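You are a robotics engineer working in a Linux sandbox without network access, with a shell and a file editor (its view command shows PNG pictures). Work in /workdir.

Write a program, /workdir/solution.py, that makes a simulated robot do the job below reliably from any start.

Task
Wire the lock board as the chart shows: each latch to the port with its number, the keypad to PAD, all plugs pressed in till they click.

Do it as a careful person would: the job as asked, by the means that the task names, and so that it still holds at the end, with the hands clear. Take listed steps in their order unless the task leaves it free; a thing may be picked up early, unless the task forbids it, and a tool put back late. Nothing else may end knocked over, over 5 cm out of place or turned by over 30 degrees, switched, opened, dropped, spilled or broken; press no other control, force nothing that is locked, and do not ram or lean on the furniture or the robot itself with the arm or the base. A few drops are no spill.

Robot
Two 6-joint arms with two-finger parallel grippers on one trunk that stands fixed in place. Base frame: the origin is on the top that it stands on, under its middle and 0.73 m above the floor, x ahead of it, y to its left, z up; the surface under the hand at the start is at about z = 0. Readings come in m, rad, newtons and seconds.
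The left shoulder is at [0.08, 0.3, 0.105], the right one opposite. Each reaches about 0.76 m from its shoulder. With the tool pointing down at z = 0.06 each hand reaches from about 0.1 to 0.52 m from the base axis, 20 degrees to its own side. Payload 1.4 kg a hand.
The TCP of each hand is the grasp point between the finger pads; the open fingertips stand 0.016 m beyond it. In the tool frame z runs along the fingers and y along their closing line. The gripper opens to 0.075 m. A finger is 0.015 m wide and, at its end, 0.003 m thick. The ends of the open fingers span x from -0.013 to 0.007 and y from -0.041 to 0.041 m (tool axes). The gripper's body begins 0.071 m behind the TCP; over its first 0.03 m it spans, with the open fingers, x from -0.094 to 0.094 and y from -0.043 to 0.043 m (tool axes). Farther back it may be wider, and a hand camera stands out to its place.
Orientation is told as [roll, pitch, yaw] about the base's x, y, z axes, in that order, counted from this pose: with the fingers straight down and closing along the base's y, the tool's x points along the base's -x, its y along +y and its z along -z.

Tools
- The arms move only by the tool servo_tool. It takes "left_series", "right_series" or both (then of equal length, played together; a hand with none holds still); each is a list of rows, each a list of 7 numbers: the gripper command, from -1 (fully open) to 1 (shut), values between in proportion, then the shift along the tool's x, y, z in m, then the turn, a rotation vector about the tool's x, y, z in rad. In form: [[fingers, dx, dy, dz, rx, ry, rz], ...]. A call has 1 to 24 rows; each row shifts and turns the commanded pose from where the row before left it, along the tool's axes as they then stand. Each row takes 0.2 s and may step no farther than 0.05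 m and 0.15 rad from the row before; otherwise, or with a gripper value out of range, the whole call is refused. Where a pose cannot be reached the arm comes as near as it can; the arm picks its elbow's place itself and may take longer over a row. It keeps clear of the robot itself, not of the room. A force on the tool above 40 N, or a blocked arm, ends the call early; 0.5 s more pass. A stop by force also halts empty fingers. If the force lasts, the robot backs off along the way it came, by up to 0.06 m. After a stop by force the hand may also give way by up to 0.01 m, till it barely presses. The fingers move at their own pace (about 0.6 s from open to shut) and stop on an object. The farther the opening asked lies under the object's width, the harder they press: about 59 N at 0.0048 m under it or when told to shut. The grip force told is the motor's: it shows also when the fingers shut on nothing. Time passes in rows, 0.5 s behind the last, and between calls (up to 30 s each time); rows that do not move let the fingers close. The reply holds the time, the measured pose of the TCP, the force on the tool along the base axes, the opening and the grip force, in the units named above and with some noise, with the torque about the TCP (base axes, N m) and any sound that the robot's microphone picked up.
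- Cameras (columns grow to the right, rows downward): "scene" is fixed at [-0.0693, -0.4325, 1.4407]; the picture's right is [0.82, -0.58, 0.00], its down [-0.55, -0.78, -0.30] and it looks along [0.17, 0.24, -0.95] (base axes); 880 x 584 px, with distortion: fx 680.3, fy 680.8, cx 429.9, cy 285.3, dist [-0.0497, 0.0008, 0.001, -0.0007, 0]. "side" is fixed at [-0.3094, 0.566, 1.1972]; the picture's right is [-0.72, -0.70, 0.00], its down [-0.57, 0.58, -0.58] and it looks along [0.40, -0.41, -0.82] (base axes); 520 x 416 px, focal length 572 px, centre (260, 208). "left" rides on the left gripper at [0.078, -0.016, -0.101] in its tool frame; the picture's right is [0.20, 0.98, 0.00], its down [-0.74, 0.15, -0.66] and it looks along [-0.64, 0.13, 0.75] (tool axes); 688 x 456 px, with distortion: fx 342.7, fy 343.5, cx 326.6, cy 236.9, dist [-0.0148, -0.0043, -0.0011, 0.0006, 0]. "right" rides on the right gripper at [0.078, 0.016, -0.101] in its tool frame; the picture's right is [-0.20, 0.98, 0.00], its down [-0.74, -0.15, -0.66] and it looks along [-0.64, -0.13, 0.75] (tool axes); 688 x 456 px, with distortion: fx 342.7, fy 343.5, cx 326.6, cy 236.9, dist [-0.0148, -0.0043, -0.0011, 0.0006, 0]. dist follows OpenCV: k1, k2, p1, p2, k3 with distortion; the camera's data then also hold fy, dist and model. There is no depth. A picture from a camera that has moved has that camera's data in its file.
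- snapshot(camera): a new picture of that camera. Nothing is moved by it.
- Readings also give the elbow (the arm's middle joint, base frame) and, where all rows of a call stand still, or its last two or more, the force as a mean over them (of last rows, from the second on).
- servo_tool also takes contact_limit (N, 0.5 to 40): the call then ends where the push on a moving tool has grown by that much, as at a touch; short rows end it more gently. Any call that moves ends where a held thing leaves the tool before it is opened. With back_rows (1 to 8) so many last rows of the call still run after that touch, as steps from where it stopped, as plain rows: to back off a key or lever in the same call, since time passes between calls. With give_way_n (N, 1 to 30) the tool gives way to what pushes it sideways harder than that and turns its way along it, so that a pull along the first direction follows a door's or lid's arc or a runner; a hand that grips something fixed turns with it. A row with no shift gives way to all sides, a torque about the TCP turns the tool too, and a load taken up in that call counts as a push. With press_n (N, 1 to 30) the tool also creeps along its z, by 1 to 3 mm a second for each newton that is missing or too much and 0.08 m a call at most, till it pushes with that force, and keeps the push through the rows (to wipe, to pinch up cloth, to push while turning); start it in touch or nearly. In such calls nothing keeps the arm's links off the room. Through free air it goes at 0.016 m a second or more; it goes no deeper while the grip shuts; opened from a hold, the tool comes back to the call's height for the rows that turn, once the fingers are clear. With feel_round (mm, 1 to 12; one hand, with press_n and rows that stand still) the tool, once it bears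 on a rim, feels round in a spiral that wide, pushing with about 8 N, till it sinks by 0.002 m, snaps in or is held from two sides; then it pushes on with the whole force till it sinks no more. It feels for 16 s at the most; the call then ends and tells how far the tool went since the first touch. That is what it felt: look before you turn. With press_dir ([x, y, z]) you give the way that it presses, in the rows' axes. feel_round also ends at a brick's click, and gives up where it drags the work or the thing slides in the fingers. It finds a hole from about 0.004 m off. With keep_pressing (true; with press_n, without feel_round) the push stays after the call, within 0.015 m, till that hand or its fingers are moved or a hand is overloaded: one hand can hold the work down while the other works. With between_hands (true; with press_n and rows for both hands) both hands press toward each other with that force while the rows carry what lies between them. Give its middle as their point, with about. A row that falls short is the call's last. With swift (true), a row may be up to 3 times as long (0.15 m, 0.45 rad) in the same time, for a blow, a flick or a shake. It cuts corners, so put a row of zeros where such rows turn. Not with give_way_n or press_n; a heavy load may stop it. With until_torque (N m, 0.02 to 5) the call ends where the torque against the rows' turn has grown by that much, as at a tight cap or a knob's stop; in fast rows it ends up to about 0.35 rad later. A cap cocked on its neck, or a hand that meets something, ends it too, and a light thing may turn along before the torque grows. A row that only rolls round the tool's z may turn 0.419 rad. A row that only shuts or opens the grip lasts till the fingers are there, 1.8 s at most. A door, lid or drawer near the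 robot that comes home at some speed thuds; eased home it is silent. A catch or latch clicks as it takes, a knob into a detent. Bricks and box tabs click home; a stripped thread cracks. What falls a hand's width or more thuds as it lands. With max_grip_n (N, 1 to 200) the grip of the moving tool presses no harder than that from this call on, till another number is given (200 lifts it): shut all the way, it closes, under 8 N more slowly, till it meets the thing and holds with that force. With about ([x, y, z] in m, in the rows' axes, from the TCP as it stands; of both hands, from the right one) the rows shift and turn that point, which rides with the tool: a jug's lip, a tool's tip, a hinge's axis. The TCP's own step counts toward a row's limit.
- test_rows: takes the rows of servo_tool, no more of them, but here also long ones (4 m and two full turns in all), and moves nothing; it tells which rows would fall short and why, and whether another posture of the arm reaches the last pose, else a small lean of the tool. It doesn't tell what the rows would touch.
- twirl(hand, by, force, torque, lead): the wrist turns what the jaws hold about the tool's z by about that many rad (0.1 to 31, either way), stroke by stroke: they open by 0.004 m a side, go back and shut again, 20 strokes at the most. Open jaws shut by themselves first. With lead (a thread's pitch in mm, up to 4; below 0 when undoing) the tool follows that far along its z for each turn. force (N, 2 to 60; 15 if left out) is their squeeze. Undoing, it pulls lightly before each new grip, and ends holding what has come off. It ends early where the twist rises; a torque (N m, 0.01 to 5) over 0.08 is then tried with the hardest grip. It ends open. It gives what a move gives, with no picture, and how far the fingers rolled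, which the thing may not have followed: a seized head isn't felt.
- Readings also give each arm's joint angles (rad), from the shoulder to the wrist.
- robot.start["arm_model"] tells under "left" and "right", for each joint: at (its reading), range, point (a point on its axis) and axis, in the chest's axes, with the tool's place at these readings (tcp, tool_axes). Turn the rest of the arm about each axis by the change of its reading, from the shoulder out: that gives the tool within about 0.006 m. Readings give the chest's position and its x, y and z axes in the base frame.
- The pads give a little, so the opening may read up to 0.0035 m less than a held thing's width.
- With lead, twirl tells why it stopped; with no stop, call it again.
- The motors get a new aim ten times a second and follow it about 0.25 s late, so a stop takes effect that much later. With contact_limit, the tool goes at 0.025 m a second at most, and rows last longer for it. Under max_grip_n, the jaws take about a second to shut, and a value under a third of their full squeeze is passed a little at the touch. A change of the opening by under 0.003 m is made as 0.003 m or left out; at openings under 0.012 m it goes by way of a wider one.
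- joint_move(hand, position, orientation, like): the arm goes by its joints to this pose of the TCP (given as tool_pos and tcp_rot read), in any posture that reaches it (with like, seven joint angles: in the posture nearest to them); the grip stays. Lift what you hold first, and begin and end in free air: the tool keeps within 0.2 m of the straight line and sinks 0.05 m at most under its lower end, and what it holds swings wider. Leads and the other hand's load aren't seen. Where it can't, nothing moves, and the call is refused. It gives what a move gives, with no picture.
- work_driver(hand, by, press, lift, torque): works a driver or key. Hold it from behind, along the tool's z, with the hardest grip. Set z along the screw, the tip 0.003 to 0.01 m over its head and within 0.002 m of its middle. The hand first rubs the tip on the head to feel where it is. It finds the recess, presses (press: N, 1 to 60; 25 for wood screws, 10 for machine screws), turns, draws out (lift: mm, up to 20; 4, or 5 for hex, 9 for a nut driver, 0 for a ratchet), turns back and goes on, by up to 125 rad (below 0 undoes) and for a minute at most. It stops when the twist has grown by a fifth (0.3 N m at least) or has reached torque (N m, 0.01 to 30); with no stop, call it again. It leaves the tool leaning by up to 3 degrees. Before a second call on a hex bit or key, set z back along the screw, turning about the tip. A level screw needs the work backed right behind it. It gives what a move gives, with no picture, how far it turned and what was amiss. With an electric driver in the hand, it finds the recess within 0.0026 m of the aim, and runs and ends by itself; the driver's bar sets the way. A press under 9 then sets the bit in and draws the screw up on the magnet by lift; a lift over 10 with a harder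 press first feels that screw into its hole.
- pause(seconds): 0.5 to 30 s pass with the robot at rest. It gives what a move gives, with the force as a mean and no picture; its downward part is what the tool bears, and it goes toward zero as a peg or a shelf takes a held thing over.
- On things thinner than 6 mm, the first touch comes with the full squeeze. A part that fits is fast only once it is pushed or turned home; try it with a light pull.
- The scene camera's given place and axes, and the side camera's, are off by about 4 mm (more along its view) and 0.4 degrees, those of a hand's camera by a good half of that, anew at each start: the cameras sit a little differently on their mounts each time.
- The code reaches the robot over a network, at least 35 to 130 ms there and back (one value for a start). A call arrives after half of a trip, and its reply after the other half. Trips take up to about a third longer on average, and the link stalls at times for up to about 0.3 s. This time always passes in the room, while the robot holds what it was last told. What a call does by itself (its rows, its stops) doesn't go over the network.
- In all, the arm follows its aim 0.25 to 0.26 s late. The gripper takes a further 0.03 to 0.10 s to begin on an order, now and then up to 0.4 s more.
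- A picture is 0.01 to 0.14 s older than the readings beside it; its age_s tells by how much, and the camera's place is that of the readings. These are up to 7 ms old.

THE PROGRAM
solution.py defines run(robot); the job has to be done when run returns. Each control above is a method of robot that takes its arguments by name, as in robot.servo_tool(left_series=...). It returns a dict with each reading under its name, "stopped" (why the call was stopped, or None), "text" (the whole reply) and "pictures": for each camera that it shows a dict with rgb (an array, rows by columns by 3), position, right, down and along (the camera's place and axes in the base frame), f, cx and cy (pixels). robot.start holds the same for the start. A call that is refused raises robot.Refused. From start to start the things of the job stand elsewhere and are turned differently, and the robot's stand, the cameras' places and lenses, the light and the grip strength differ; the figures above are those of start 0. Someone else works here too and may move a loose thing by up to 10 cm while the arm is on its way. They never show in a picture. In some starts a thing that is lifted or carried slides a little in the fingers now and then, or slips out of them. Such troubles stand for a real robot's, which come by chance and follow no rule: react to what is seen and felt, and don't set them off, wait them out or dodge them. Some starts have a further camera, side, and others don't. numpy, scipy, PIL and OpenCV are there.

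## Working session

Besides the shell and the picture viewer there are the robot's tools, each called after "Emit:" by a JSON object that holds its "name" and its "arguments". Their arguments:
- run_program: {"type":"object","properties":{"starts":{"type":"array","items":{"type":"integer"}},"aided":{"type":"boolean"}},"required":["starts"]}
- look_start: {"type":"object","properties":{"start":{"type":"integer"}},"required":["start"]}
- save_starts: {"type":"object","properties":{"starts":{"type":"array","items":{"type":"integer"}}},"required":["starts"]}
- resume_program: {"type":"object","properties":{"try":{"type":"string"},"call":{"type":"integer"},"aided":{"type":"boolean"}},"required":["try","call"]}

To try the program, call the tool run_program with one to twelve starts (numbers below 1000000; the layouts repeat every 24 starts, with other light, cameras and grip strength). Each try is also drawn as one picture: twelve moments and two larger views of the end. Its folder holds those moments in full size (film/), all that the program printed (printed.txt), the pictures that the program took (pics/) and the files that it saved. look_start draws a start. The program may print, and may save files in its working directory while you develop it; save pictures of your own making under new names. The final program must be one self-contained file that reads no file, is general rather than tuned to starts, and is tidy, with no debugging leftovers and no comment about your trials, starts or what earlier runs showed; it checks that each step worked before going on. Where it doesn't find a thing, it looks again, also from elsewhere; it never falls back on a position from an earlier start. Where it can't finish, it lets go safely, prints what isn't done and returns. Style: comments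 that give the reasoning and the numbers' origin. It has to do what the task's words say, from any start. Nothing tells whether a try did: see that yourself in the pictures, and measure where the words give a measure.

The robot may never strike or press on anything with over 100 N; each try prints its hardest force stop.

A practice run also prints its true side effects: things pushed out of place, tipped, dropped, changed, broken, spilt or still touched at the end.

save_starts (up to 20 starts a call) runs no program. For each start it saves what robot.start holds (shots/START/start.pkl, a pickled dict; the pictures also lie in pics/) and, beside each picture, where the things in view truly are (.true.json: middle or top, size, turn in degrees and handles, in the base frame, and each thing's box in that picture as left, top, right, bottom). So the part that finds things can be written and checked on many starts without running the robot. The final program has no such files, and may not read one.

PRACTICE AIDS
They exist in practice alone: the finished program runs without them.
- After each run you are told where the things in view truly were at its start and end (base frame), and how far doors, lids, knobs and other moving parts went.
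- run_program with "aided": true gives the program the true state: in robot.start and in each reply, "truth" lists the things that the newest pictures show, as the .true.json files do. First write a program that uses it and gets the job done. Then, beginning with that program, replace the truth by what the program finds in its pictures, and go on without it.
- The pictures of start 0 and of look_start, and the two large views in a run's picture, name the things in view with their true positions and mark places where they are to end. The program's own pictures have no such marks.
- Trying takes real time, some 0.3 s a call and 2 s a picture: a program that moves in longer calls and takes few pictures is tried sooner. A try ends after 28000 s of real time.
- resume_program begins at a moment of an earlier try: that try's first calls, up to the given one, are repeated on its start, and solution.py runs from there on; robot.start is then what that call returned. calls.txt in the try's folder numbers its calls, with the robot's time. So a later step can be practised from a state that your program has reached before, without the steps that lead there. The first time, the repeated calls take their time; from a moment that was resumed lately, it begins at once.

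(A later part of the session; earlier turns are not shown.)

```bash
cd /workdir; cat src/70_job.py
```

```text
# ---------------------------------------------------------------------------
# The job
# ---------------------------------------------------------------------------

HIGH, LOW = 0.16, 0.10          # the TCP's height on its way: over the cords, or with a lead that is tied
ACROSS = 0.135                  # and with a plug to the board: the wired cords arch up to 0.085 m
SURE = 0.6                      # the share of a plug's outline that has to agree; a cord reaches 0.57
HARD = 16                       # the cost from which a way to a socket is better avoided; 9 is usual
TRIES, PRESSES = 20, 3          # for each socket: to get a plug in, and to press a raised one down
RAISED = 0.0012                 # the least rise that a look tells from none; it is good to 0.4 mm
LIGHT_GRIP = 1.5                # N: holds a plug, yet lets 2 to 4 N at its nose turn it


def among(place, places):
    return any(norm(place - other) < 0.015 for other in places)


def around(*places):
    return np.vstack([place + ring(0.035, 0)[::2] for place in places])


class Job:
    def __init__(self, robot):
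        self.robot = robot
        self.arms = {hand: Arm(robot, hand) for hand in SIDE}
        self.room = None
        self.active = None          # the arm that is away from its rest
        self.spots = []             # where the scene camera sees red or blue that no hand has looked at
        self.spares = []            # the other loose plugs, as they lay when the last plug was taken
        self.tried = []             # the places of the plugs gone for since the last click
        self.taken_from = None      # the pose at which the plug in the hand was taken
        self.sighted = set()        # the hands that have found themselves by the plate
        self.tries = dict.fromkeys(SOCKETS, 0)
        self.laid_out = set()       # the sockets for which a free end has been laid out
        self.raised = {}            # by socket, how far plugs were last seen to stand over their homes
        self.presses = dict.fromkeys(SOCKETS, 0)

    # -- getting about

    def prepare(self):
        """Find the plate, the chart and the leads. The arms hide one part at the start and another at rest."""
        pictures = self.robot.start["pictures"]
        views = [View(pictures["scene"])]
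        match = search_plate(views[0])
        if match[0] < PLATE_MATCH and "side" in pictures:
            match = max(match, search_plate(View(pictures["side"])), key=first)
        self.room = Room(match[1], self.arms)
        for arm in sorted(self.arms.values(), key=lambda arm: -self.room.route(arm, self.room.rest(arm), HIGH)[1]):
            self.park(arm)
        views.append(self.overview())
        match = max(match, search_plate(views[1]), key=first)
        for y, arm in itertools.product((0.2, 0.0), self.arms.values()):
            if match[0] < PLATE_MATCH:
                _, pose, _ = self.room.viewpoint(arm, around(np.array([0.35, y * SIDE[arm.hand], 0.0])))
                self.travel(arm, pose, HIGH)
                match = max(match, search_plate(arm.picture()), key=first)
                self.park(arm)
        if match[0] < PLATE_MATCH:
            raise Setback("the lock board is not in sight")
        self.room.plate = match[1]
        self.room.chart = find_chart(views, self.room.plate)
        self.spots = [spot for view in views for spot in self.spots_in(view)]

    def overview(self):
        return View(self.robot.snapshot(camera="scene")["pictures"]["scene"])

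    def spots_in(self, view):
        """Kind and place of whatever is red or blue and as thick as a plug, 4 to 14 pixels from afar."""
        spots = []
        for kind in SHAPE:
            depth = cv2.distanceTransform((view.colour(kind) > 0).astype(np.uint8), cv2.DIST_L2, 5)
            rows, cols = np.nonzero((depth >= cv2.dilate(depth, np.ones((5, 5)))) & (depth > 1.9) & (depth < 7))
            if len(rows):
                rays = view.rays(np.c_[cols, rows])
                places = view.t + rays * (0.007 - view.t[2]) / rays[:, 2:]
                spots += [(kind, place) for place in places if self.room.on_bench(place)]
        return spots

    def travel(self, arm, pose, height):
        goal = arm.joints_for(*pose)
        arm.check_reach([goal])
        self.go(arm, goal, height)
        # 35 mm short means a pull of 10 N, as by a cord that has caught on something.
        if norm(arm.pose[0] - pose[0]) > 0.035:
            raise Setback(f"something holds the {arm.hand} hand back")

    def go(self, arm, goal, height):
        joints, gap = self.room.route(arm, goal, height)
        if gap < 0:
            # No lean clears that line, so go by way of the rest, where the arm is drawn in.
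            between = self.room.rest(arm)
            between[0] = arm.q[0]
            arm.through(self.room.route(arm, between, height)[0])
            joints, _ = self.room.route(arm, goal, height)
        arm.through(joints)

    def park(self, arm):
        arm.open_to(FULL_OPENING)
        self.go(arm, self.room.rest(arm), HIGH)

    def use(self, arm):
        """Only one arm is out at a time. Before its first work it finds itself by the plate."""
        if self.active not in (None, arm):
            self.park(self.active)
        self.active = arm
        earlier = []
        while arm.hand not in self.sighted:
            _, pose, ray = self.room.viewpoint(arm, around(self.room.plate.point(-20, 50 * SIDE[arm.hand])), earlier)
            if pose is None or len(earlier) > 4:
                raise Setback(f"the {arm.hand} hand does not see the plate")
            earlier.append(ray)
            self.travel(arm, pose, HIGH)
            if arm.sight_plate(arm.picture(), self.room.plate):
                self.sighted.add(arm.hand)

    def look(self, arm):
        view = arm.picture()
        arm.sight_plate(view, self.room.plate)
        return view

    # -- finding plugs

    def look_at(self, points, earlier, steep=1.0):
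        """A picture of those points by the hand that gets there best, from a new side."""
        options = [(*self.room.viewpoint(arm, points, earlier, steep), arm) for arm in self.arms.values()]
        _, pose, ray, arm = min(options, key=lambda option: option[0] + 1.5 * (option[3] is not self.active))
        if pose is None:
            return None
        planned_blind = arm.hand not in self.sighted
        self.use(arm)
        if planned_blind:
            return self.look_at(points, earlier, steep)
        earlier.append(ray)
        arm.open_to(FULL_OPENING)
        self.travel(arm, pose, HIGH)
        return self.look(arm)

    def loose_in(self, view, kind, centre, radius, height=0.012):
        """The plugs near `centre` that are in no socket."""
        def wanted(place):
            return norm(place - centre) < radius and all(
                off_ray(view.t, place, other.place) > 0.009 for other in self.room.seated.values() if other.kind == kind)

        return [plug for plug in plugs_in(view, kind, wanted, self.room.ground_at, height)
                if plug.quality > SURE and -0.015 < plug.place[2] < 0.1 and self.room.on_bench(plug.place)
                and not self.room.seems_seated(plug)]

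    def remember(self, view, kind, centre, radius):
        """Bring the list of loose plugs up to date for the part of the bench that the view shows well."""
        def shown(place):
            return (norm(place - centre) < radius and norm(place - view.t) < 0.42
                    and view.shows(place + 0.02 * CORNERS * [1, 1, 0]).all())

        def better(new):
            """A partly hidden plug may seem to stand on end; then an earlier, clearer fit counts."""
            same = [old for old in self.room.loose if old.kind == kind and off_ray(view.t, new.place, old.place) < 0.01]
            return new if new.flat else copy.copy(max([new, *same], key=lambda plug: plug.quality))

        found = [better(new) for new in self.loose_in(view, kind, centre, radius)]
        self.room.loose = [old for old in self.room.loose if old.kind != kind or not shown(old.place)
                           and all(norm(old.place - new.place) > 0.025 for new in found)] + found
        self.spots = [(colour, place) for colour, place in self.spots if colour != kind or not shown(place)]

    def best_of(self, plugs, socket):
        """Cost, Planner and Grasp: the cheapest way to get one of the plugs into the socket."""
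        plate, best = self.room.plate, (np.inf, None, None)
        hole = plate.point(*SOCKETS[socket])
        for plug in sorted(plugs, key=lambda plug: norm(plug.place - hole)):
            # A plug that is left behind near the chart tends to be dragged against it.
            mate = mate_of(plug, plugs)
            left = max(plate.local(mate.place)[0] - 75, 0) if mate else 0
            # One that shows badly lies under a cord, or is itself no more than a knot of cords.
            doubt = 15 * max(0.8 - plug.quality, 0) + 4 * sum(norm(plug.place - place) < 0.025 for place in self.tried)
            for arm in self.arms.values():
                planner = Planner(self.room, arm, plug.kind, socket, plug.place)
                extra = (12 * norm(plug.place - hole) + 0.06 * left + doubt + planner.snag(plug.place)
                         + 0.5 * (arm is not self.active))
                cost, grasp = planner.grasp(plug, best[0] - extra)
                best = min(best, (cost + extra, planner, grasp), key=first)
        return best

    def find_spare(self, kind, socket):
        """Planner and Grasp for the best plug of an unused lead."""
        plate, hole = self.room.plate, self.room.plate.point(*SOCKETS[socket])
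        side = np.sign(SOCKETS[socket][1])
        beside = [plate.point(x, s * y, -11) for s in (side, -side) for y in (290, 460) for x in (-200, 0)]
        earlier = []
        for search in range(2 + len(beside)):
            if search == 1:
                self.rest()
                self.spots = self.spots_in(self.overview())
            while True:
                spots = [place for colour, place in self.spots
                         if colour == kind and (search > 0 or plate.local(place)[1] * side > 0)]
                if not spots:
                    break
                near = min(spots, key=lambda place: norm(place - hole))
                group = [place for place in spots if norm(place - near) < 0.2]
                target = (np.min(group, 0) + np.max(group, 0)) / 2
                view = self.look_at(np.array(group), [])
                self.spots = [spot for spot in self.spots if spot[1] is not near]
                if view:
                    self.remember(view, kind, target, 0.3)
            view = self.look_at(around(beside[search - 2]), earlier) if search > 1 else None
            if view:
                self.remember(view, kind, beside[search - 2], 0.3)
            best = self.best_of([plug for plug in self.room.loose if plug.kind == kind], socket)
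            # The longer the search, the poorer a way will do.
            if best[0] < HARD + 4 * (search + 1):
                return best[1:]
        raise Setback(f"no {kind} lead is in reach for {socket}")

    def follow_cord(self, anchor):
        """The free plug on the cord of a seated one; None unless that is sure, as all red leads look alike."""
        def near(place):
            return norm(place - anchor.place) < 0.34

        room, kind, stale = self.room, anchor.kind, list(self.room.loose)
        spares = [plug for plug in self.spares if plug.kind == kind and near(plug.place)]
        paired = [plug.place for plug in spares if mate_of(plug, self.spares)]
        begun = sum((a in room.seated) != (b in room.seated) for colour, a, b in WIRING if colour == kind)
        # The free end lies toward where it was let down or came from, and mostly within 0.19 m.
        back = (anchor.source - anchor.place) * [1, 1, 0]
        likely = anchor.place * [1, 1, 0] + back * 0.19 / max(norm(back), 0.19)
        points = around(anchor.place, anchor.place + 0.04 * UP + 0.06 * anchor.trail, likely)
        views, earlier, verdicts = [], [], []
        for looks in range(6):
            view = self.look_at(points, earlier)
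            if view:
                views = views[-2:] + [view]
                self.remember(view, kind, anchor.place, 0.36)
            if len(views) < 2:
                continue
            # Unused leads lie where they lay, or were moved whole. Rivals are the plugs that may pass
            # for the end all the same: unused ones that are gone from their places, and other free ends.
            plugs = [plug for plug in room.loose if plug.kind == kind and near(plug.place)]
            ends = [plug for plug in plugs
                    if not among(plug.place, [old.place for old in spares]) and not mate_of(plug, plugs)]
            rivals = begun - 1 + sum(not among(place, [plug.place for plug in plugs]) for place in paired)
            unseen = [plug.place for plug in plugs if plug in stale]
            unseen += [place for colour, place in self.spots if colour == kind and near(place)]
            # The right end mostly misfits by 0.3 to 1. Where cords cross, so may a wrong one; and
            # where much of the cord is hidden, the trace fails.
            cord, misfits = trace_cord(views, room.plate, anchor, ends)
            fitting = [end for end, misfit in zip(ends, misfits) if misfit < 1.2]
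            if len(ends) == 1 and not rivals and ends[0] not in stale:
                if fitting or not unseen or norm(ends[0].place - likely) < 0.09:
                    return ends[0]
            if len(fitting) == 1:
                # With others about, looks from several sides have to agree.
                verdicts.append(fitting[0].place)
                if sum(among(place, verdicts[-1:]) for place in verdicts) >= (3 if len(ends) <= rivals else 2):
                    return fitting[0]
            if fitting or ends and looks % 2:
                points = around(anchor.place, *[end.place for end in ends], *([] if fitting else unseen))
            else:
                points = around(anchor.place, *cord[13::12] * [1, 1, 0])
        return None

    def track(self, view, plug):
        """The same plug in a new picture."""
        if plug in self.room.seated.values():
            return plug
        others = [other.place for other in self.room.loose if other is not plug]
        seen = [either_side(view, refine_plug(view, plug.kind, plug.pose, plug.flat, plug.ground))]
        if seen[0].quality < 0.78:
            seen += [new for new in self.loose_in(view, plug.kind, plug.place, 0.06, plug.place[2] - plug.ground)
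                     if all(norm(new.place - other) > min(0.015, norm(new.place - plug.place)) for other in others)]
        new = max(seen, key=lambda new: new.quality - 4 * norm(new.place - plug.place))
        self.room.loose = [other for other in self.room.loose if other is not plug]
        if new.quality < 0.5 or self.room.seems_seated(new):
< truncated lines 273-396 >
...the hand has fallen short tells what force was lacking.
            force += SPRING * (p + R @ held.tip - arm.at(held.tip)) @ turn.way
            # The wall hides the plug's front, so the look is taken over it.
            clear = shifted(arm.pose, -0.003 * turn.way)
            arm.move(clear, shifted(clear, 0.018 * UP))
            held = self.see_held(arm, turned(held, (held.angle + 2 * aim.angle) / 3), 0.004, 0.35)
        arm.move(shifted(arm.pose, 0.012 * UP), max_grip_n=200)
        return held

    def gauged(self, arm, held):
        """The plug that stands on the board's level, seen anew if it shows well.

        A picture tells the line of sight to it well but its distance only to 1.5 mm. Weighed
        against the arm's 0.7 mm in height, a tip that seems 1 mm too high is 1 mm farther off.
        """
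        _, held = max(fit_held(self.look_in_hand(arm), held, 0.003, 0.2), (0.45, held), key=first)
        sight, down = (held.place - arm.mount[1]) / norm(held.place - arm.mount[1]), -arm.pose[1][2]
        high = np.clip(arm.at(held.tip)[2] - TOP, -0.006, 0.006)
        return held.at(held.place + high * (sight + (1 - sight @ down) * down), held.angle)

    def enter(self, arm, held, facing, hole, aside):
        """Stand the plug beside the socket, then on it, each time corrected by the last miss.

        Gives the plug as held once its tip has sunk into the socket's mouth, else None.
        """
        pose = upright_pose(held, facing, hole + aside)
        landing, above = arm.joints_for(*pose), arm.joints_for(*shifted(pose, 0.014 * UP))
        arm.check_reach([landing, above])
        descent = landing - above
        arm.land(landing, descent, held.tip)
        if "snap" in arm.heard:
            return held
        # The joints' play accounts for a miss of 7 mm at most; beyond that a cord holds the hand back.
        if norm((arm.at(held.tip) - hole - aside)[:2]) > 0.012:
            return None
        held, aim = self.gauged(arm, held), hole
        # What is left in doubt is mostly the distance from the camera, so the search runs that way.
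        search = iter([(-2.5, 0), (2.5, 0), (0, 2.2), (0, -2.2), (-4.5, 0), (4.5, 0)] * 2)
        for attempt in range(9):
            goal = arm.joints_for(*upright_pose(held, facing, np.r_[aim[:2], arm.at(held.tip)[2]]))
            arm.check_reach([goal])
            landing = landing + goal - arm.q
            arm.land(landing, descent, held.tip)
            self.look(arm)
            tip = arm.at(held.tip)
            if "snap" in arm.heard or tip[2] < TOP - 0.0009 and norm((tip - hole)[:2]) < 0.006:
                return held
            if norm((tip - aim)[:2]) < 0.0013:
                aim = hole + rot_z(facing)[:, :2] @ next(search) / 1000
        return None

    def push(self, arm, held, facing, hole):
        """Push the plug home in steps of force; tells whether it has clicked."""
        shape = SHAPE[held.kind]
        home = upright_pose(held, facing, hole - (shape.tip - shape.half[2]) * UP)
        # A plug snaps in at 15 to 22 N; from about 27 N on it slides in the fingers.
        for force in (18, 26):
            # The jolt of the click may set off the stop at 40 N, which does no harm.
            with contextlib.suppress(Setback):
                arm.bear([home], held.tip, -force * UP, 6)
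            if "snap" in arm.heard:
                break
        arm.relax()
        return "snap" in arm.heard

    def insert(self, arm, socket, held, facing):
        hole = self.room.plate.point(*SOCKETS[socket])
        # The flat to touch lies clear of the socket: beside a round one, along a blue one, off the keys.
        aside = 0.009 * heading(facing + np.pi / 2) if held.kind == "red" else 0.014 * self.room.plate.R[:, 0]
        for side in (1, -1, 1):
            self.travel(arm, upright_pose(held, facing, hole + side * aside + 0.03 * UP), ACROSS)
            held = self.see_held(arm, held)
            if not np.radians(-15) < held.angle < np.radians(50):
                raise Setback("the plug has turned in the fingers")
            arm.heard = arm.heard.replace("snap", "")
            entered = self.enter(arm, held, facing, hole, side * aside)
            if entered and self.push(arm, entered, facing, hole):
                return
            # Straight up, and high enough for the cord to slip off a plug that it may have caught.
            arm.move(shifted(arm.pose, 0.02 * UP), step=0.005)
            arm.through([self.room.raised(arm, 0.115)])
        raise Setback(f"the plug does not click into {socket}")

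    def release(self, arm):
        arm.open_to(RELEASE_OPENING)
        for _ in range(3):
            arm.wait(2, max_grip_n=200)
            if arm.opening > 0.022:
                break
        self.taken_from = None
        arm.move(shifted(arm.pose, 0.02 * UP), backed(shifted(arm.pose, 0.02 * UP), 0.025), step=0.015)
        # A cord may be looped round the fingers. It slips off as they rise, but not once they are wide open.
        arm.through([self.room.raised(arm, HIGH - 0.02)])

    def end_cost(self, kind, place, hole, socket):
        """The cost to expect of bringing a free end into `socket` that is let down at `place` from `hole`.

        The plug falls over to the left or right of the cord's line, by about 45 degrees and 25 mm.
        """
        way = np.arctan2(*(place - hole)[1::-1])
        falls = [lying(*(place + side * 0.025 * heading(way + np.pi / 2))[:2], way + side * np.pi / 4, place[2] + 0.007)
                 for side in (1, -1)]
        return np.mean([min(self.best_of([Plug(kind, pose)], socket)[0], 20) for pose in falls])

    def laying(self, planner, socket):
        """A good place to let the free end down for `socket`, and the joint angles that do so; or None."""
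        (places, clear), hole, options = self.room.open_ground(), planner.hole, []
        start, goal = hole + 0.013 * UP, self.room.plate.point(*SOCKETS[socket], 13)
        far = np.linalg.norm((places - hole)[:, :2], axis=1)
        # The plug comes down about 35 mm from the aim. A cord that gets caught on its way pulls plugs out.
        detours = np.mean([[self.room.detour(start, by, goal) for by in around(place)] for place in places], 1)
        worth = np.where((far > 0.11) & (far < 0.19), np.minimum(clear, 0.06) - detours / 2, -1)
        for _ in range(8):
            k = worth.argmax()
            # The lead hangs 0.27 m long: it passes over the other cords from 0.39 m and lies down from 0.25 m.
            joints = self.room.hanging(planner.arm, places[k], (0.39, 0.32, 0.25))
            if joints:
                cost = self.end_cost(planner.kind, places[k], hole, socket) - 150 * worth[k]
                options.append((cost, places[k], joints))
            worth[np.linalg.norm(places - places[k], axis=1) < 0.05] = -1
        return min(options, key=first)[1:] if options else None

    def lay_out(self, tied):
        """For a free end out of sight or reach: pull the lead out of `tied`, and begin it anew."""
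        _, socket, other = next(lead for lead in WIRING if tied in lead)
        _, planner, grasp = self.best_of([self.room.seated[tied]], socket)
        laying = planner and self.laying(planner, other)
        if not laying:
            raise Setback(f"the lead in {tied} can't be laid out")
        self.seat(planner, socket, self.pick(planner, grasp), LOW, laying)

    def connect(self, kind, socket, other):
        """Put a plug into the socket: the free end of the lead in the socket `other`, or else a new lead's."""
        if other in self.room.seated:
            end = self.follow_cord(self.room.seated[other]) if self.tries[socket] % 4 else None
            cost, planner, grasp = self.best_of([end] if end else [], socket)
            # A grasp that barely fits is worth the risk only once the lead has been laid out.
            if cost > (2 * HARD if socket in self.laid_out else HARD):
                self.laid_out.add(socket)
                self.room.loose = [plug for plug in self.room.loose if plug is not end]
                self.lay_out(other)
            else:
                self.seat(planner, socket, self.pick(planner, grasp), LOW)
        else:
            planner, grasp = self.find_spare(kind, socket)
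            self.seat(planner, socket, self.pick(planner, grasp), HIGH, self.laying(planner, other))

    def seat(self, planner, socket, held, height, laying=None):
        """Turn the held plug upright, lay the lead out if that is asked for, and push the plug home."""
        arm, kind = planner.arm, planner.kind
        planner.obstacles = self.room.obstacles(arm)
        for _ in range(3):
            _, turn = planner.way(held)
            if turn:
                held, height = self.turn(planner, turn, height), LOW
        if laying:
            planner.source, joints = laying
        _, facing = planner.insertion(held)
        if facing is None:
            raise Setback("the plug can't be pushed in as it is held")
        if laying:
            self.go(arm, joints[0], 0.39)
            arm.wait(8)                         # till the lead stops swinging
            arm.ramp(joints[1:], [4, 4])
        self.insert(arm, socket, held, facing)
        seated = Plug(kind, (tool_axes(facing), planner.hole + SHAPE[kind].half[2] * UP))
        seated.trail, seated.source = -heading(facing), planner.source
        self.room.seated[socket], self.room.failed, self.tried, self.taken_from = seated, [], [], None
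        self.release(arm)

    # -- the work as a whole

    def inspect(self):
        """Look at the seated plugs: strike off those that three looks do not find, and note the raised ones."""
        for arm in self.arms.values():
            arm.heard = ""
        seated, sights = self.room.seated, {socket: [] for socket in self.room.seated}

        def unsure(socket):
            return sum(weight for _, weight in sights[socket]) < 6      # that is 0.4 mm

        self.raised = {}
        for socket in list(seated):
            earlier = []
            while unsure(socket) and len(earlier) < 3:
                near = [plug.place for other, plug in seated.items() if unsure(other)
                        and norm(plug.place - seated[socket].place) < (0.01 if earlier else 0.13)]
                # A rise shows best from the side, but from very low other plugs and cords get in the way.
                view = self.look_at(around(*near), earlier, 0.7)
                if view is None:
                    raise Setback(f"no hand can look at {socket}")
                for other, plug in seated.items():
                    sights[other] += filter(None, [rise_of(view, plug)])
            if not sights[socket]:
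                print("The plug has come out of", socket)
                del seated[socket]
        for socket in seated:
            # The guess before any sight is that the plug is home, give or take 1.5 mm.
            rises, weights = np.array([(0.0, 0.45), *sights[socket]]).T
            if rises @ weights > RAISED * weights.sum():
                self.raised[socket] = rises @ weights / weights.sum()

    def press_home(self, socket):
        """A pull of 9 N at its cord draws a plug up by as much as 4 mm without a sound; 12 N bring it back."""
        _, planner, grasp = self.best_of([self.room.seated[socket]], socket)
        if planner is None:
            raise Setback(f"no hand can take the plug in {socket}")
        if self.presses[socket] == 2:
            # A plug that a press has not brought down pinches a cord, which springs free once it is out.
            self.seat(planner, socket, self.pick(planner, grasp), LOW)
            return
        grasp, pose = self.approach(planner, grasp)
        self.close_on(planner.arm, shifted(pose, self.raised[socket] * UP), True)
        planner.arm.bear([pose], grasp.held.tip, -18 * UP, 6)
        planner.arm.relax()
        self.release(planner.arm)

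    def rest(self):
        if self.active:
            self.park(self.active)
        self.active = None

    def put_back(self):
        """Bring a plug that the hand still holds down to where it was taken."""
        arm, pose, self.taken_from = self.active, self.taken_from, None
        if pose:
            self.spots += [(kind, pose[0]) for kind in SHAPE]
        if pose and arm.opening > 0.005:
            arm.wait(max_grip_n=200)
            arm.through([self.room.raised(arm, LOW)])
            self.travel(arm, backed(pose, 0.055), ACROSS)
            arm.move(backed(pose, 0.02))

    def attempt(self, step, *args):
        """Do a step and tell whether it worked. If not, free the hand, so that the work can go on."""
        try:
            step(*args)
        except Exception as why:
            print("Setback:", why)
            self.recover()
            return False
        return True

    def recover(self):
        if self.active:
            self.room.failed.append(self.active.pose)
            # What was seen of the plugs by the hand may have been wrong, so they are to be seen anew.
            doubted = [plug for plug in self.room.loose if norm(plug.place - self.active.at(GRIP)) < 0.07]
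            self.room.loose = [plug for plug in self.room.loose if plug not in doubted]
            self.spots += [(plug.kind, plug.place) for plug in doubted]
            for step in (self.put_back, lambda: self.release(self.active)):
                with contextlib.suppress(Setback, self.robot.Refused):
                    step()

    def next_step(self):
        """Kind of lead, socket, and the socket for its other end; a begun lead goes first."""
        seated = self.room.seated
        for kind, a, b in sorted(WIRING, key=lambda lead: not any(end in seated for end in lead[1:])):
            for socket, other in (a, b), (b, a):
                if socket not in seated:
                    return kind, socket, other
        return None

    def work(self):
        """Wire lead after lead until a last look finds all plugs home, or a socket has had its tries."""
        inspected = False
        while True:
            step = self.next_step()
            raised = [socket for socket in self.raised if self.presses[socket] < PRESSES]
            if any("pop" in arm.heard for arm in self.arms.values()) or not step and not inspected:
                if not any(self.attempt(self.inspect) for _ in range(3)):
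                    print("The plugs could not be checked by sight")
                inspected = True
            elif step and self.tries[step[1]] < TRIES:
                self.tries[step[1]] += 1
                self.attempt(self.connect, *step)
                inspected = False
            elif raised and not step:
                for socket in raised:
                    self.presses[socket] += 1
                    self.attempt(self.press_home, socket)
                inspected = False
            else:
                break
        self.attempt(self.rest)
```

```bash
cd /workdir; cat src/60_plan.py; cat dev/dbg.py; cat dev/ed.py; wc -l src/*
```

```text
# ---------------------------------------------------------------------------
# Choosing how to take a plug, turn it in the fingers and push it home
# ---------------------------------------------------------------------------
# A plug lies level but goes in upright, and the hand can't lean by the 90 degrees between. So
# it is held lightly and its nose is pushed against the side of a box, which turns it upright.

GRIP = np.array([-0.001, 0.0, 0.0105])    # the middle of the pads' hold, about which a plug turns
PICK_OPENINGS = 0.032, 0.023              # 9 mm to spare on each side of a plug, or 4 where it is tight
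RELEASE_OPENING = 0.028
ANGLES = np.radians([15, 25, 5, 35, -5])  # angles to turn a plug to; the camera sees the nose best from 15 on


def wall_spots():
    """Places on the sides of board and latches (mm) with room before them, and the way into each."""
    spots = [(-104, y, 0) for y in (-40, 0, 40)] + [(x, 70 * s, -90 * s) for x in (-80, -25, 25) for s in (1, -1)]
    for n, (x, y) in LATCH.items():
        s = np.sign(y)
        spots += [(x + dx, 202 * s, -90 * s) for dx in (-17.5, 17.5) if (n, dx) != (6, -17.5)]
        spots += [(x + dx, 132 * s, 90 * s) for dx in (-14, 14)]
    return spots + [(-124, 150, 0), (-124, 185, 0), (88, 180, 180), (88, -180, 180)]


def held_at(kind, across, angle, shallow=0.0):
    """As a plug is best taken: by its middle, or 4 mm behind that if it has far to turn and slide."""
    ahead = np.interp(abs(angle - ANGLES[0]), np.radians([20, 45]), [-0.001, 0.004])
    return Held(kind, across, GRIP + [ahead * np.sin(angle), 0, min(ahead, 0) * np.cos(angle) + shallow], angle)


def turned(held, angle):
    """A plug after a turn between the pads; the push that turns it also slides it by 10 mm a radian."""
    by = angle - held.angle
    return held.at(GRIP + rot_y(by) @ (held.place - GRIP) + 0.01 * by * rot_y(angle)[:, 0], angle)


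def turn_risk(held):
    """A cost for turning a plug on. The less of it the pads cover, the sooner it is pushed out:
    150 mm2 hold it well, and under 30 mm2 it is about to be squeezed from the fingertips."""
    pad = np.array([[x, z] for z, *xs, _, _ in FINGER[:2] for x in xs])
    body = placed(SHAPE[held.kind].body, held.pose)[:, ::2]
    area, _ = cv2.intersectConvexConvex(*(np.float32(hull(1000 * side)) for side in (pad, body)))
    return (150 / area) ** 3 if area > 30 else np.inf


def upright_pose(held, facing, place):
    """The tool's pose that stands the plug upright with its tip at `place`."""
    R = tool_axes(facing, -held.angle)
    return place - R @ held.tip, R


def shifted(pose, by):
    return pose[0] + by, pose[1]


def backed(pose, by):
    return pose[0] - by * pose[1][:, 2], pose[1]


def off_ray(eye, through, point):
    """How far a point lies from the line of sight through another."""
    return norm(np.cross(point - eye, through - eye)) / norm(through - eye)


class Grasp:
    def __init__(self, plug, axes, held, opening):
        self.plug, self.axes, self.held, self.opening = plug, axes, held, opening

    def pose(self, plug):
        return plug.place - self.axes @ self.held.place, self.axes

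    def suits(self, plug):
        """Whether a new sight of the plug differs from the one planned for by no more than its noise."""
        return norm(plug.place - self.plug.place) < 0.007 and plug.nose @ self.plug.nose > 0.985


class Turn:
    """Turning a held plug to `angle` by pushing its nose toward the heading `way` against a wall."""

    def __init__(self, held, angle, spot, way):
        self.held, self.angle, self.spot, self.way = held, angle, spot, heading(way)
        self.sense = 1 if held.angle > angle else -1
        self.facing = way if self.sense > 0 else way + np.pi
        # The nose ends 5 degrees short of upright, and starts at most 52 from it, or it would
        # rather slide back between the pads than turn.
        last = self.sense * np.radians(5) - angle
        self.tilts = self.sense * min(self.sense * last, np.radians(52) - self.sense * held.angle), last

    def tilt(self, held):
        """The hand keeps its tilt for the first quarter of the turn, where the nose has the least leverage."""
        return np.interp((held.angle - self.held.angle) / (self.angle - self.held.angle), [0.25, 1], self.tilts)

    def pose(self, held, aim, gap=0.0):
        """The tool's pose that sets the plug with its nose `gap` before the wall, for a step to `aim`."""
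        R, shape = tool_axes(self.facing, self.tilt(held)), SHAPE[held.kind]
        nose = (placed(shape.nose, held.pose) - held.tip) @ R.T
        # The nose starts 2.5 mm over the foot of the 15 mm wall. Near upright only the nose may lie
        # under the wall's top: a push on the body has half the leverage, and slides the plug out.
        spare = np.interp(abs(aim.angle + self.tilt(aim)), np.radians([15, 35]), [-0.0015, 0.004])
        depth = min(0.0125 + nose[:, 2].min(), shape.tip - shape.half[2] + spare)
        return self.spot - depth * UP - ((nose @ self.way).max() + gap) * self.way - R @ held.tip, R


class Planner:
    """The cheapest ways in which one arm can bring a plug from near `source` into a socket."""

    def __init__(self, room, arm, kind, socket, source):
        self.room, self.arm, self.kind, self.source = room, arm, kind, source
        self.hole = room.plate.point(*SOCKETS[socket])
        self.anchor = room.seated.get(OTHER_END[socket])
        self.obstacles = room.obstacles(arm)
        self.known = {}

    def snag(self, place):
        """A cost for leading a cord whose other end is in by way of `place`; it has 30 mm or more to spare."""
        return 60 * max(self.room.detour(self.anchor.place, place, self.hole) - 0.03, 0) if self.anchor else 0

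    def insertion(self, held):
        """Cost and facing."""
        if not np.radians(-10) < held.angle < np.radians(45):
            return np.inf, None
        # A red plug is round. A blue one's wider side has to lie along the plate's x.
        facings = range(0, 360, 15) if self.kind == "red" else (90, 270) if held.across else (0, 180)
        best = np.inf, None
        for facing in self.room.plate.yaw + np.radians(facings):
            pose = upright_pose(held, facing, self.hole - 0.009 * UP)
            # The cord leaves the hand on the side away from the camera, best toward where it came from.
            trail = (self.source - self.hole) @ heading(facing) / norm(self.source - self.hole)
            cost = ((held.angle - ANGLES[0]) / np.radians(20)) ** 2 + 0.3 * (1 + trail)
            # The cord that rises from a plug next door may hide this one from the camera.
            camera = pose[0] + pose[1] @ self.arm.mount[1]
            cost += sum(2 * np.exp(-(off_ray(camera, self.hole, other.place + 0.035 * UP) / 0.016) ** 2)
                        for other in self.room.seated.values() if 0.02 < norm(other.place - self.hole) < 0.1)
            if cost < best[0]:
                cost += self.room.strain(self.arm, [pose, shifted(pose, 0.04 * UP)], RELEASE_OPENING, self.obstacles)
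                best = min(best, (cost, facing), key=first)
        return best

    def turn(self, held, angle, bound):
        """Cost and Turn, if there is one under the bound."""
        plate, best = self.room.plate, (bound, None)
        anywhere = 1 + turn_risk(held) + abs(angle - held.angle) / 0.6
        for (x, y, way), skew in itertools.product(wall_spots(), (0, -20, 20)):
            spot = plate.point(x, y)
            # A new lead drags its other end till the turn is made, and is carried clear from there on.
            onward = norm(self.hole - spot) - norm(self.hole - self.source) if self.anchor else -0.07
            cost = anywhere + 8 * (norm(spot - self.source) + onward) + abs(skew) / 25
            if cost < best[0]:
                turn = Turn(held, angle, spot, plate.yaw + np.radians(way + skew))
                start, end = turn.pose(held, held, 0.006), turned(held, angle)
                poses = [start, turn.pose(end, end), shifted(start, 0.035 * UP)]
                cost += self.snag(spot) + self.room.strain(self.arm, poses, 0.015, self.obstacles)
                best = min(best, (cost, turn), key=first)
        return best if best[1] else (np.inf, None)

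    def way(self, held):
        """Cost, and the Turn that is best made before the plug is pushed in, if any."""
        best = self.insertion(held)[0], None
        for angle in ANGLES[np.abs(ANGLES - held.angle) > np.radians(15)]:
            key = "insertion", angle, held.across
                self.known[key] = self.insertion(held_at(self.kind, held.across, angle))[0]
            more, turn = self.turn(held, angle, best[0] - self.known[key])
            best = min(best, (self.known[key] + more, turn), key=first)
        return best

    def grasp(self, plug, bound=np.inf, near=None):
        """Cost and Grasp, with what follows it counted in; best with the tool's axes like `near`."""
        options = []
        for quarter, angle, roll, skew in itertools.product(range(4), range(-95, 116, 10), (0, -14, 14),
                                                            range(-28, 29, 14)):
            # The pads square up a plug that they meet a little rolled or askew.
            R = plug.axes @ rot_z(np.radians(90 * quarter + roll)) @ rot_y(-np.radians(angle)) @ rot_z(np.radians(skew))
            if R[2, 2] < -0.6:
                cost = abs(roll) / 8 + abs(skew) / 14 + (max(abs(angle) - 65, 0) / 25) ** 2 + (1 + R[2, 2])
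                # With its cord toward the camera a plug turns less surely, and the cord may hide it.
                cost += 2.5 * (angle < -30)
                if near is not None:
                    cost += 3 * (3 - np.trace(near.T @ R)) + 2 * np.sqrt(max(3 - np.trace(near.T @ R), 0))
                # The farther a plug has to turn, the more it slides, and the deeper it is best held.
                depths = ((-0.002, -0.7), (0, 0), (0.003, 2.5)) if abs(angle) > 70 else ((0, 0), (0.003, 1.5))
                options += [(cost + more + 1.2 * tight, R, angle, quarter % 2 == 0, shallow, tight)
                            for shallow, more in depths for tight in range(1 + (abs(skew) < 20))]
        obstacles, best = self.room.obstacles(self.arm, plug), (bound, None)
        # A plug that seems sunk in the bench shows that the arm is higher than it is thought to be.
        sunk = max(0.0, -lowest(plug.kind, plug.pose)) * UP
        for cost, R, angle, across, shallow, tight in sorted(options, key=first):
            if cost >= best[0]:
                break
            held = held_at(plug.kind, across or plug.kind == "red", np.radians(angle), shallow)
            pose, key = (plug.place - R @ held.place, R), ("way", angle, held.across)
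            if cost + self.known.get(key, 0) < best[0]:
                poses = [shifted(pose, sunk), backed(pose, 0.055)]
                cost += self.room.strain(self.arm, poses, PICK_OPENINGS[tight], obstacles)
                if cost < best[0]:
                        self.known[key] = self.way(held_at(plug.kind, held.across, held.angle))[0]
                    best = min(best, (cost + self.known[key], Grasp(plug, R, held, PICK_OPENINGS[tight])), key=first)
        return best if best[1] else (np.inf, None)
import pickle, time, traceback, os, functools
np.set_printoptions(precision=1, suppress=True, linewidth=220)
D = np.degrees
G = dict(calls=0, t=0.0, n=0, job=None, w0=time.time(), view=None, truth=None)

def log(*a):
    with open("log.txt", "a") as f:
        print(f"[{G['calls']:4d} {G['t']:6.1f} w{time.time() - G['w0']:4.0f}]", *a, file=f)

class Proxy:
    def __init__(self, robot):
        self._r = robot; self.start = robot.start; self.Refused = robot.Refused
    def __getattr__(self, name):
        def call(**kw):
            r = getattr(self._r, name)(**kw)
            G['calls'] += 1; G['t'] = r.get("time_s", G['t'])
            if r.get("heard") or r.get("stopped"): log("   !!", name, "heard", r.get("heard"), "stopped", r.get("stopped"))
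            if "out of reach" in r.get("text", ""): log("   !! short", [l for l in r["text"].splitlines() if "out of reach" in l][0][-130:])
            if name == "snapshot": G['truth'] = r.get("truth")
            return r
        return call

def loc(p): return G['job'].room.plate.local(p) + [0, 0, 18]
def hs(h): return f"(x{h.place[0]*1000:.1f} y{h.place[1]*1000:.1f} z{h.place[2]*1000:.1f} a{D(h.angle):.0f}{'' if h.across else ' n'})"
def ps(p): return f"{p.kind[0]}{loc(p.place)} hd{D(np.arctan2(p.nose[1], p.nose[0])):.0f} tl{D(np.arccos(-p.nose[2])):.0f} y{abs(p.axes[2,1]):.1f} q{p.quality:.2f}"
def pos(pose): return f"{loc(pose[0])} f{D(facing_of(pose[1])):.0f} t{D(np.arcsin(pose[1][:, 2] @ heading(facing_of(pose[1])))):.0f} r{D(np.arcsin(pose[1][2, 1])):.0f}"
def near_truth(arm, p):
    out = []
    for t in G['truth'] or []:
        if t["name"].endswith("plug"):
            c = np.array(t["centre"]) + arm.error[8:11]
            if norm(c - p) < 0.025: out.append(f"TRUE{loc(c)} hd{t['yaw'] - 90:.0f} tl{t['tilt']}")
    return " ".join(out)

def wrap_method(cls, name, before=None, after=None):
    old = getattr(cls, name)
    @functools.wraps(old)
    def new(self, *a, **k):
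        if before: before(self, *a, **k)
        r = old(self, *a, **k)
        if after: after(self, r, *a, **k)
        return r
    setattr(cls, name, new)

def save_view(arm, view):
    G['n'] += 1; G['view'] = view
    os.makedirs("v", exist_ok=True)
    pickle.dump(dict(png=cv2.imencode(".png", view.rgb)[1], K=view.K, dist=view.dist, R=view.R, t=view.t, hand=arm.hand, mount=arm.mount,
                     opening=arm.opening, truth=G['truth'], error=arm.error.copy(), q=arm.q, command=arm.command, plate=(G['job'].room.plate.origin, G['job'].room.plate.yaw), pose=arm.pose), open(f"v/{G['n']:03d}.pkl", "wb"))

_sp = Arm.sight_plate
def sight(self, view, plate):
    p0 = self.at(GRIP); n = _sp(self, view, plate); save_view(self, view)
    log(f"  v{G['n']} {self.hand} {pos(self.pose)} marks {n} d{(self.at(GRIP) - p0) * 1000}", f"TIP {loc(self.at(G['tip']))}" if G.get('tip') is not None else "")
    return n
Arm.sight_plate = sight

_fh = fit_held
def fit_held(view, guess, *a):
    q, h = _fh(view, guess, *a); arm = G['job'].active
    log(f"    held {hs(h)} q{q:.2f} guess {hs(guess)} span {arm.span*1000:.1f} tip {loc(arm.at(h.tip))} mid {loc(arm.at(h.place))}", near_truth(arm, arm.at(h.place)))
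    return q, h

_pi = plugs_in
def plugs_in(*a, **k):
    t = time.process_time(); r = _pi(*a, **k)
    log(f"    plugs ({time.process_time() - t:.1f}s)", "; ".join(ps(p) for p in r)[:400]); return r

def checkpoint(job, *a):
    job.pending = list(a) if isinstance(a[0], Planner) else None
    if job.pending: a[0].known = {}
    robot = job.robot
    job.robot = None
    for arm in job.arms.values(): arm.robot = None; arm.open_view.rgb = arm.open_view.rgb[:1, :1]; arm.reply = {k: v for k, v in arm.reply.items() if k != "pictures"}
    def plain(o):
        if isinstance(o, (Job, Arm, Room, Plate, Plug, Planner, Held, View)): return ("OBJ", type(o).__name__, id(o), plain(o.__dict__))
        if isinstance(o, dict): return {k: plain(v) for k, v in o.items()}
        if isinstance(o, list): return [plain(v) for v in o]
        return o
    pickle.dump((plain(job), G['calls'], G['n']), open(f"cp{G['calls']:04d}.pkl", "wb"))
    job.robot = robot
    for arm in job.arms.values(): arm.robot = robot
    log("  cp", "source", loc(a[0].source)) if job.pending else log("=== CONNECT", *a)

def restore(path, robot):
    data, G['calls'], G['n'] = pickle.load(open(path, "rb")); made = {}
    def live(o):
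        if isinstance(o, tuple) and len(o) == 4 and isinstance(o[0], str) and o[0] == "OBJ":
            if o[2] not in made:
                cls = globals()[o[1]]; made[o[2]] = cls.__new__(cls); made[o[2]].__dict__.update({'ground': 0.0} if cls is Plug else {}, **live(o[3]))
            return made[o[2]]
        if isinstance(o, dict): return {k: live(v) for k, v in o.items()}
        if isinstance(o, list): return [live(v) for v in o]
        return o
    job = live(data); job.robot = robot
    for arm in job.arms.values(): arm.robot = robot
    return job

wrap_method(Job, "connect", before=checkpoint)
wrap_method(Job, "seat", before=checkpoint)
wrap_method(Job, "prepare", after=lambda s, r: log("plate", s.room.plate.origin * 1000, D(s.room.plate.yaw), "chart", s.room.chart, "spots", len(s.spots), "mounts", [a.mount[1] * 1000 for a in s.arms.values()]))
wrap_method(Job, "best_of", after=lambda s, r, plugs, *a: log(f"  best of {len(plugs)}: {r[0]:.1f}", *((ps(r[2].plug), r[1].arm.hand, pos(r[2].pose(r[2].plug))) if r[1] else ())))
wrap_method(Job, "track", after=lambda s, r, *a: log("    track", ps(r), near_truth(s.active, r.place)))
wrap_method(Job, "turn", before=lambda s, arm, t, h: log(f"  TURN {hs(t.held)} -> {D(t.angle):.0f} at {loc(t.spot)} way {t.way} tilts {D(np.array(t.tilts))}"))
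wrap_method(Job, "insert", before=lambda s, arm, socket, held, facing, *a: log(f"  INSERT {socket} {hs(held)} facing {D(facing):.0f}"))
wrap_method(Job, "recover", before=lambda s: log("  RECOVER", traceback.format_exc().strip().splitlines()[-1] if "Setback" in traceback.format_exc().strip().splitlines()[-1] else traceback.format_exc()))
wrap_method(Planner, "grasp", after=lambda s, r, plug, *a, **k: k.get("near") is not None and log(f"    grasp {r[0]:.1f}", *((pos(r[1].pose(plug)), hs(r[1].held), r[1].opening) if r[1] else ())))
def bear_log(arm, r, poses, point, force, *a):
    log("      bear", force, "aim", loc(poses[-1][0] + poses[-1][1] @ point), "got", loc(arm.at(point)), "F", np.array(arm.reply[arm.hand + "_ft_force"]), "rot", D(rot_vector(arm.pose[1] @ poses[-1][1].T)))
wrap_method(Arm, "bear", after=bear_log)
wrap_method(Arm, "land", before=lambda s, q, d, point: G.update(tip=point), after=lambda s, r, q, d, point: log("      land", loc(s.at(point)), "F", np.array(s.reply[s.hand + "_ft_force"])))
wrap_method(Job, "enter", after=lambda s, r, *a: G.update(tip=None))
wrap_method(Job, "lay_out", before=lambda s, *a: log("  LAYOUT", *a))
wrap_method(Job, "laying", after=lambda s, r, *a: log("  LAYING", loc(r[0]) if r else None))
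wrap_method(Arm, "settle", after=lambda s, r, pose, point, *a: log("      settled off", (s.at(point) - pose[0] - pose[1] @ point) * 1000))
wrap_method(Job, "follow_cord", after=lambda s, r, *a: log("  END", ps(r) if r else None))
wrap_method(Room, "hanging", after=lambda s, r, arm, place, *a: log("    hang", loc(place), r is not None))
_tc = trace_cord
def trace_cord(*a):
    r = _tc(*a); log("    trace", *[f"{loc(a[3][k].place)} {r[1][k]:.2f};" for k in np.argsort(r[1])[:3]], f"last {loc(r[0][-1])} zmax {r[0][:, 2].max() * 1000:.0f}"); return r
_cg = Job.check_grip
def check_grip(arm):
    if not 0.0132 < arm.span < 0.0166: log("    bad grip", arm.opening, arm.span)
    _cg(arm)
Job.check_grip = staticmethod(check_grip)
wrap_method(Job, "gauged", after=lambda s, r, arm, held: log("    GAUGED", hs(r), "tip", loc(arm.at(r.tip))))
_route = Room.route
def route(self, arm, goal, height):
    j, g = _route(self, arm, goal, height)
    if g < 0.008: log(f"    route gap {g*1000:.0f}")
    return j, g
Room.route = route

_fp = search_plate
def search_plate(*a):
    r = _fp(*a); log(f"  plate score {r[0]:.2f}", r[1].origin * 1000, D(r[1].yaw)); return r
_ro = rise_of
def rise_of(view, plug):
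    r = _ro(view, plug)
    tr = [t["centre"][2] for t in G['truth'] or [] if t["name"].endswith("plug") and norm(np.array(t["centre"]) + G['job'].active.error[8:11] - plug.place) < 0.02]
    name = [k for k, v in G['job'].room.seated.items() if v is plug][0]
    if r: log(f"    rise {name}: {r[0] * 1000:.2f} w{r[1]:.1f}", tr)
    return r
wrap_method(Job, "inspect", before=lambda s: checkpoint(s, "inspect"), after=lambda s, r: log("  RAISED", {k: round(v * 1000, 1) for k, v in s.raised.items()}))
wrap_method(Job, "press_home", before=lambda s, socket: checkpoint(s, "press", socket))

class Enough(BaseException): pass
SETBACKS = 22
PRESET = {}

def run(robot):
    robot = Proxy(robot); G['w0'] = time.time()
    try:
        if RESUME:
            paths = ['/workdir/runs/' + p for p in RESUME.split(',')]
            miss = lambda p: sum(norm(a.q - robot.start[h + "_joint angles"]) for h, a in restore(p, robot).arms.items())
            job = G['job'] = restore(min(paths, key=miss), robot)
            job.__dict__.setdefault("tried", []); job.__dict__.setdefault("raised", {}); job.__dict__.setdefault("presses", dict.fromkeys(SOCKETS, 0))
            for k in job.tries: job.tries[k] = PRESET.get(k, job.tries[k])
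        else:
            job = G['job'] = Job(robot)
        if LIMIT:
            count = [0]
            def stop(*a):
                count[0] += 1
                if count[0] > LIMIT: checkpoint(job, "stop"); raise Enough
            wrap_method(Job, "connect", before=stop)
        bad = [0]
        def many(*a):
            bad[0] += 1
            if bad[0] > SETBACKS: log("  RECOVER (last)", traceback.format_exc().strip().splitlines()[-1]); raise Enough
        wrap_method(Job, "recover", before=many)
        wrap_method(Job, "lay_out", before=lambda *a: bad.__setitem__(0, bad[0] + 0.5))
        if not RESUME: job.prepare()
        elif getattr(job, "pending", None):
            job.pending[0].__dict__.setdefault("anchor", job.room.seated.get(OTHER_END[job.pending[1]]))
            job.attempt(job.seat, *job.pending)
        job.work()
    except Enough:
        pass
    except Exception:
        log(traceback.format_exc()); print(traceback.format_exc()[-150:])
    log("END seated", list(job.room.seated)); print("seated", len(job.room.seated), "t", G['t'], "wall", round(time.time() - G['w0']))
def sub(path, old, new, count=1):
    p='/workdir/'+path; s=open(p).read()
    assert s.count(old)>=1, (path, old[:60])
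    assert count!=1 or s.count(old)==1, ('many', path, old[:60])
    open(p,'w').write(s.replace(old,new))
def between(path, start, end, new):
    p='/workdir/'+path; s=open(p).read()
    i=s.index(start); j=s.index(end,i) if end else len(s)
    open(p,'w').write(s[:i]+new+s[j:])
   153 src/10_base.py
   291 src/20_plate.py
   299 src/30_plug.py
    70 src/33_cord.py
    60 src/35_fingers.py
   256 src/40_arm.py
   238 src/50_room.py
   197 src/60_plan.py
   679 src/70_job.py
    10 src/90_run.py
  2253 total
```

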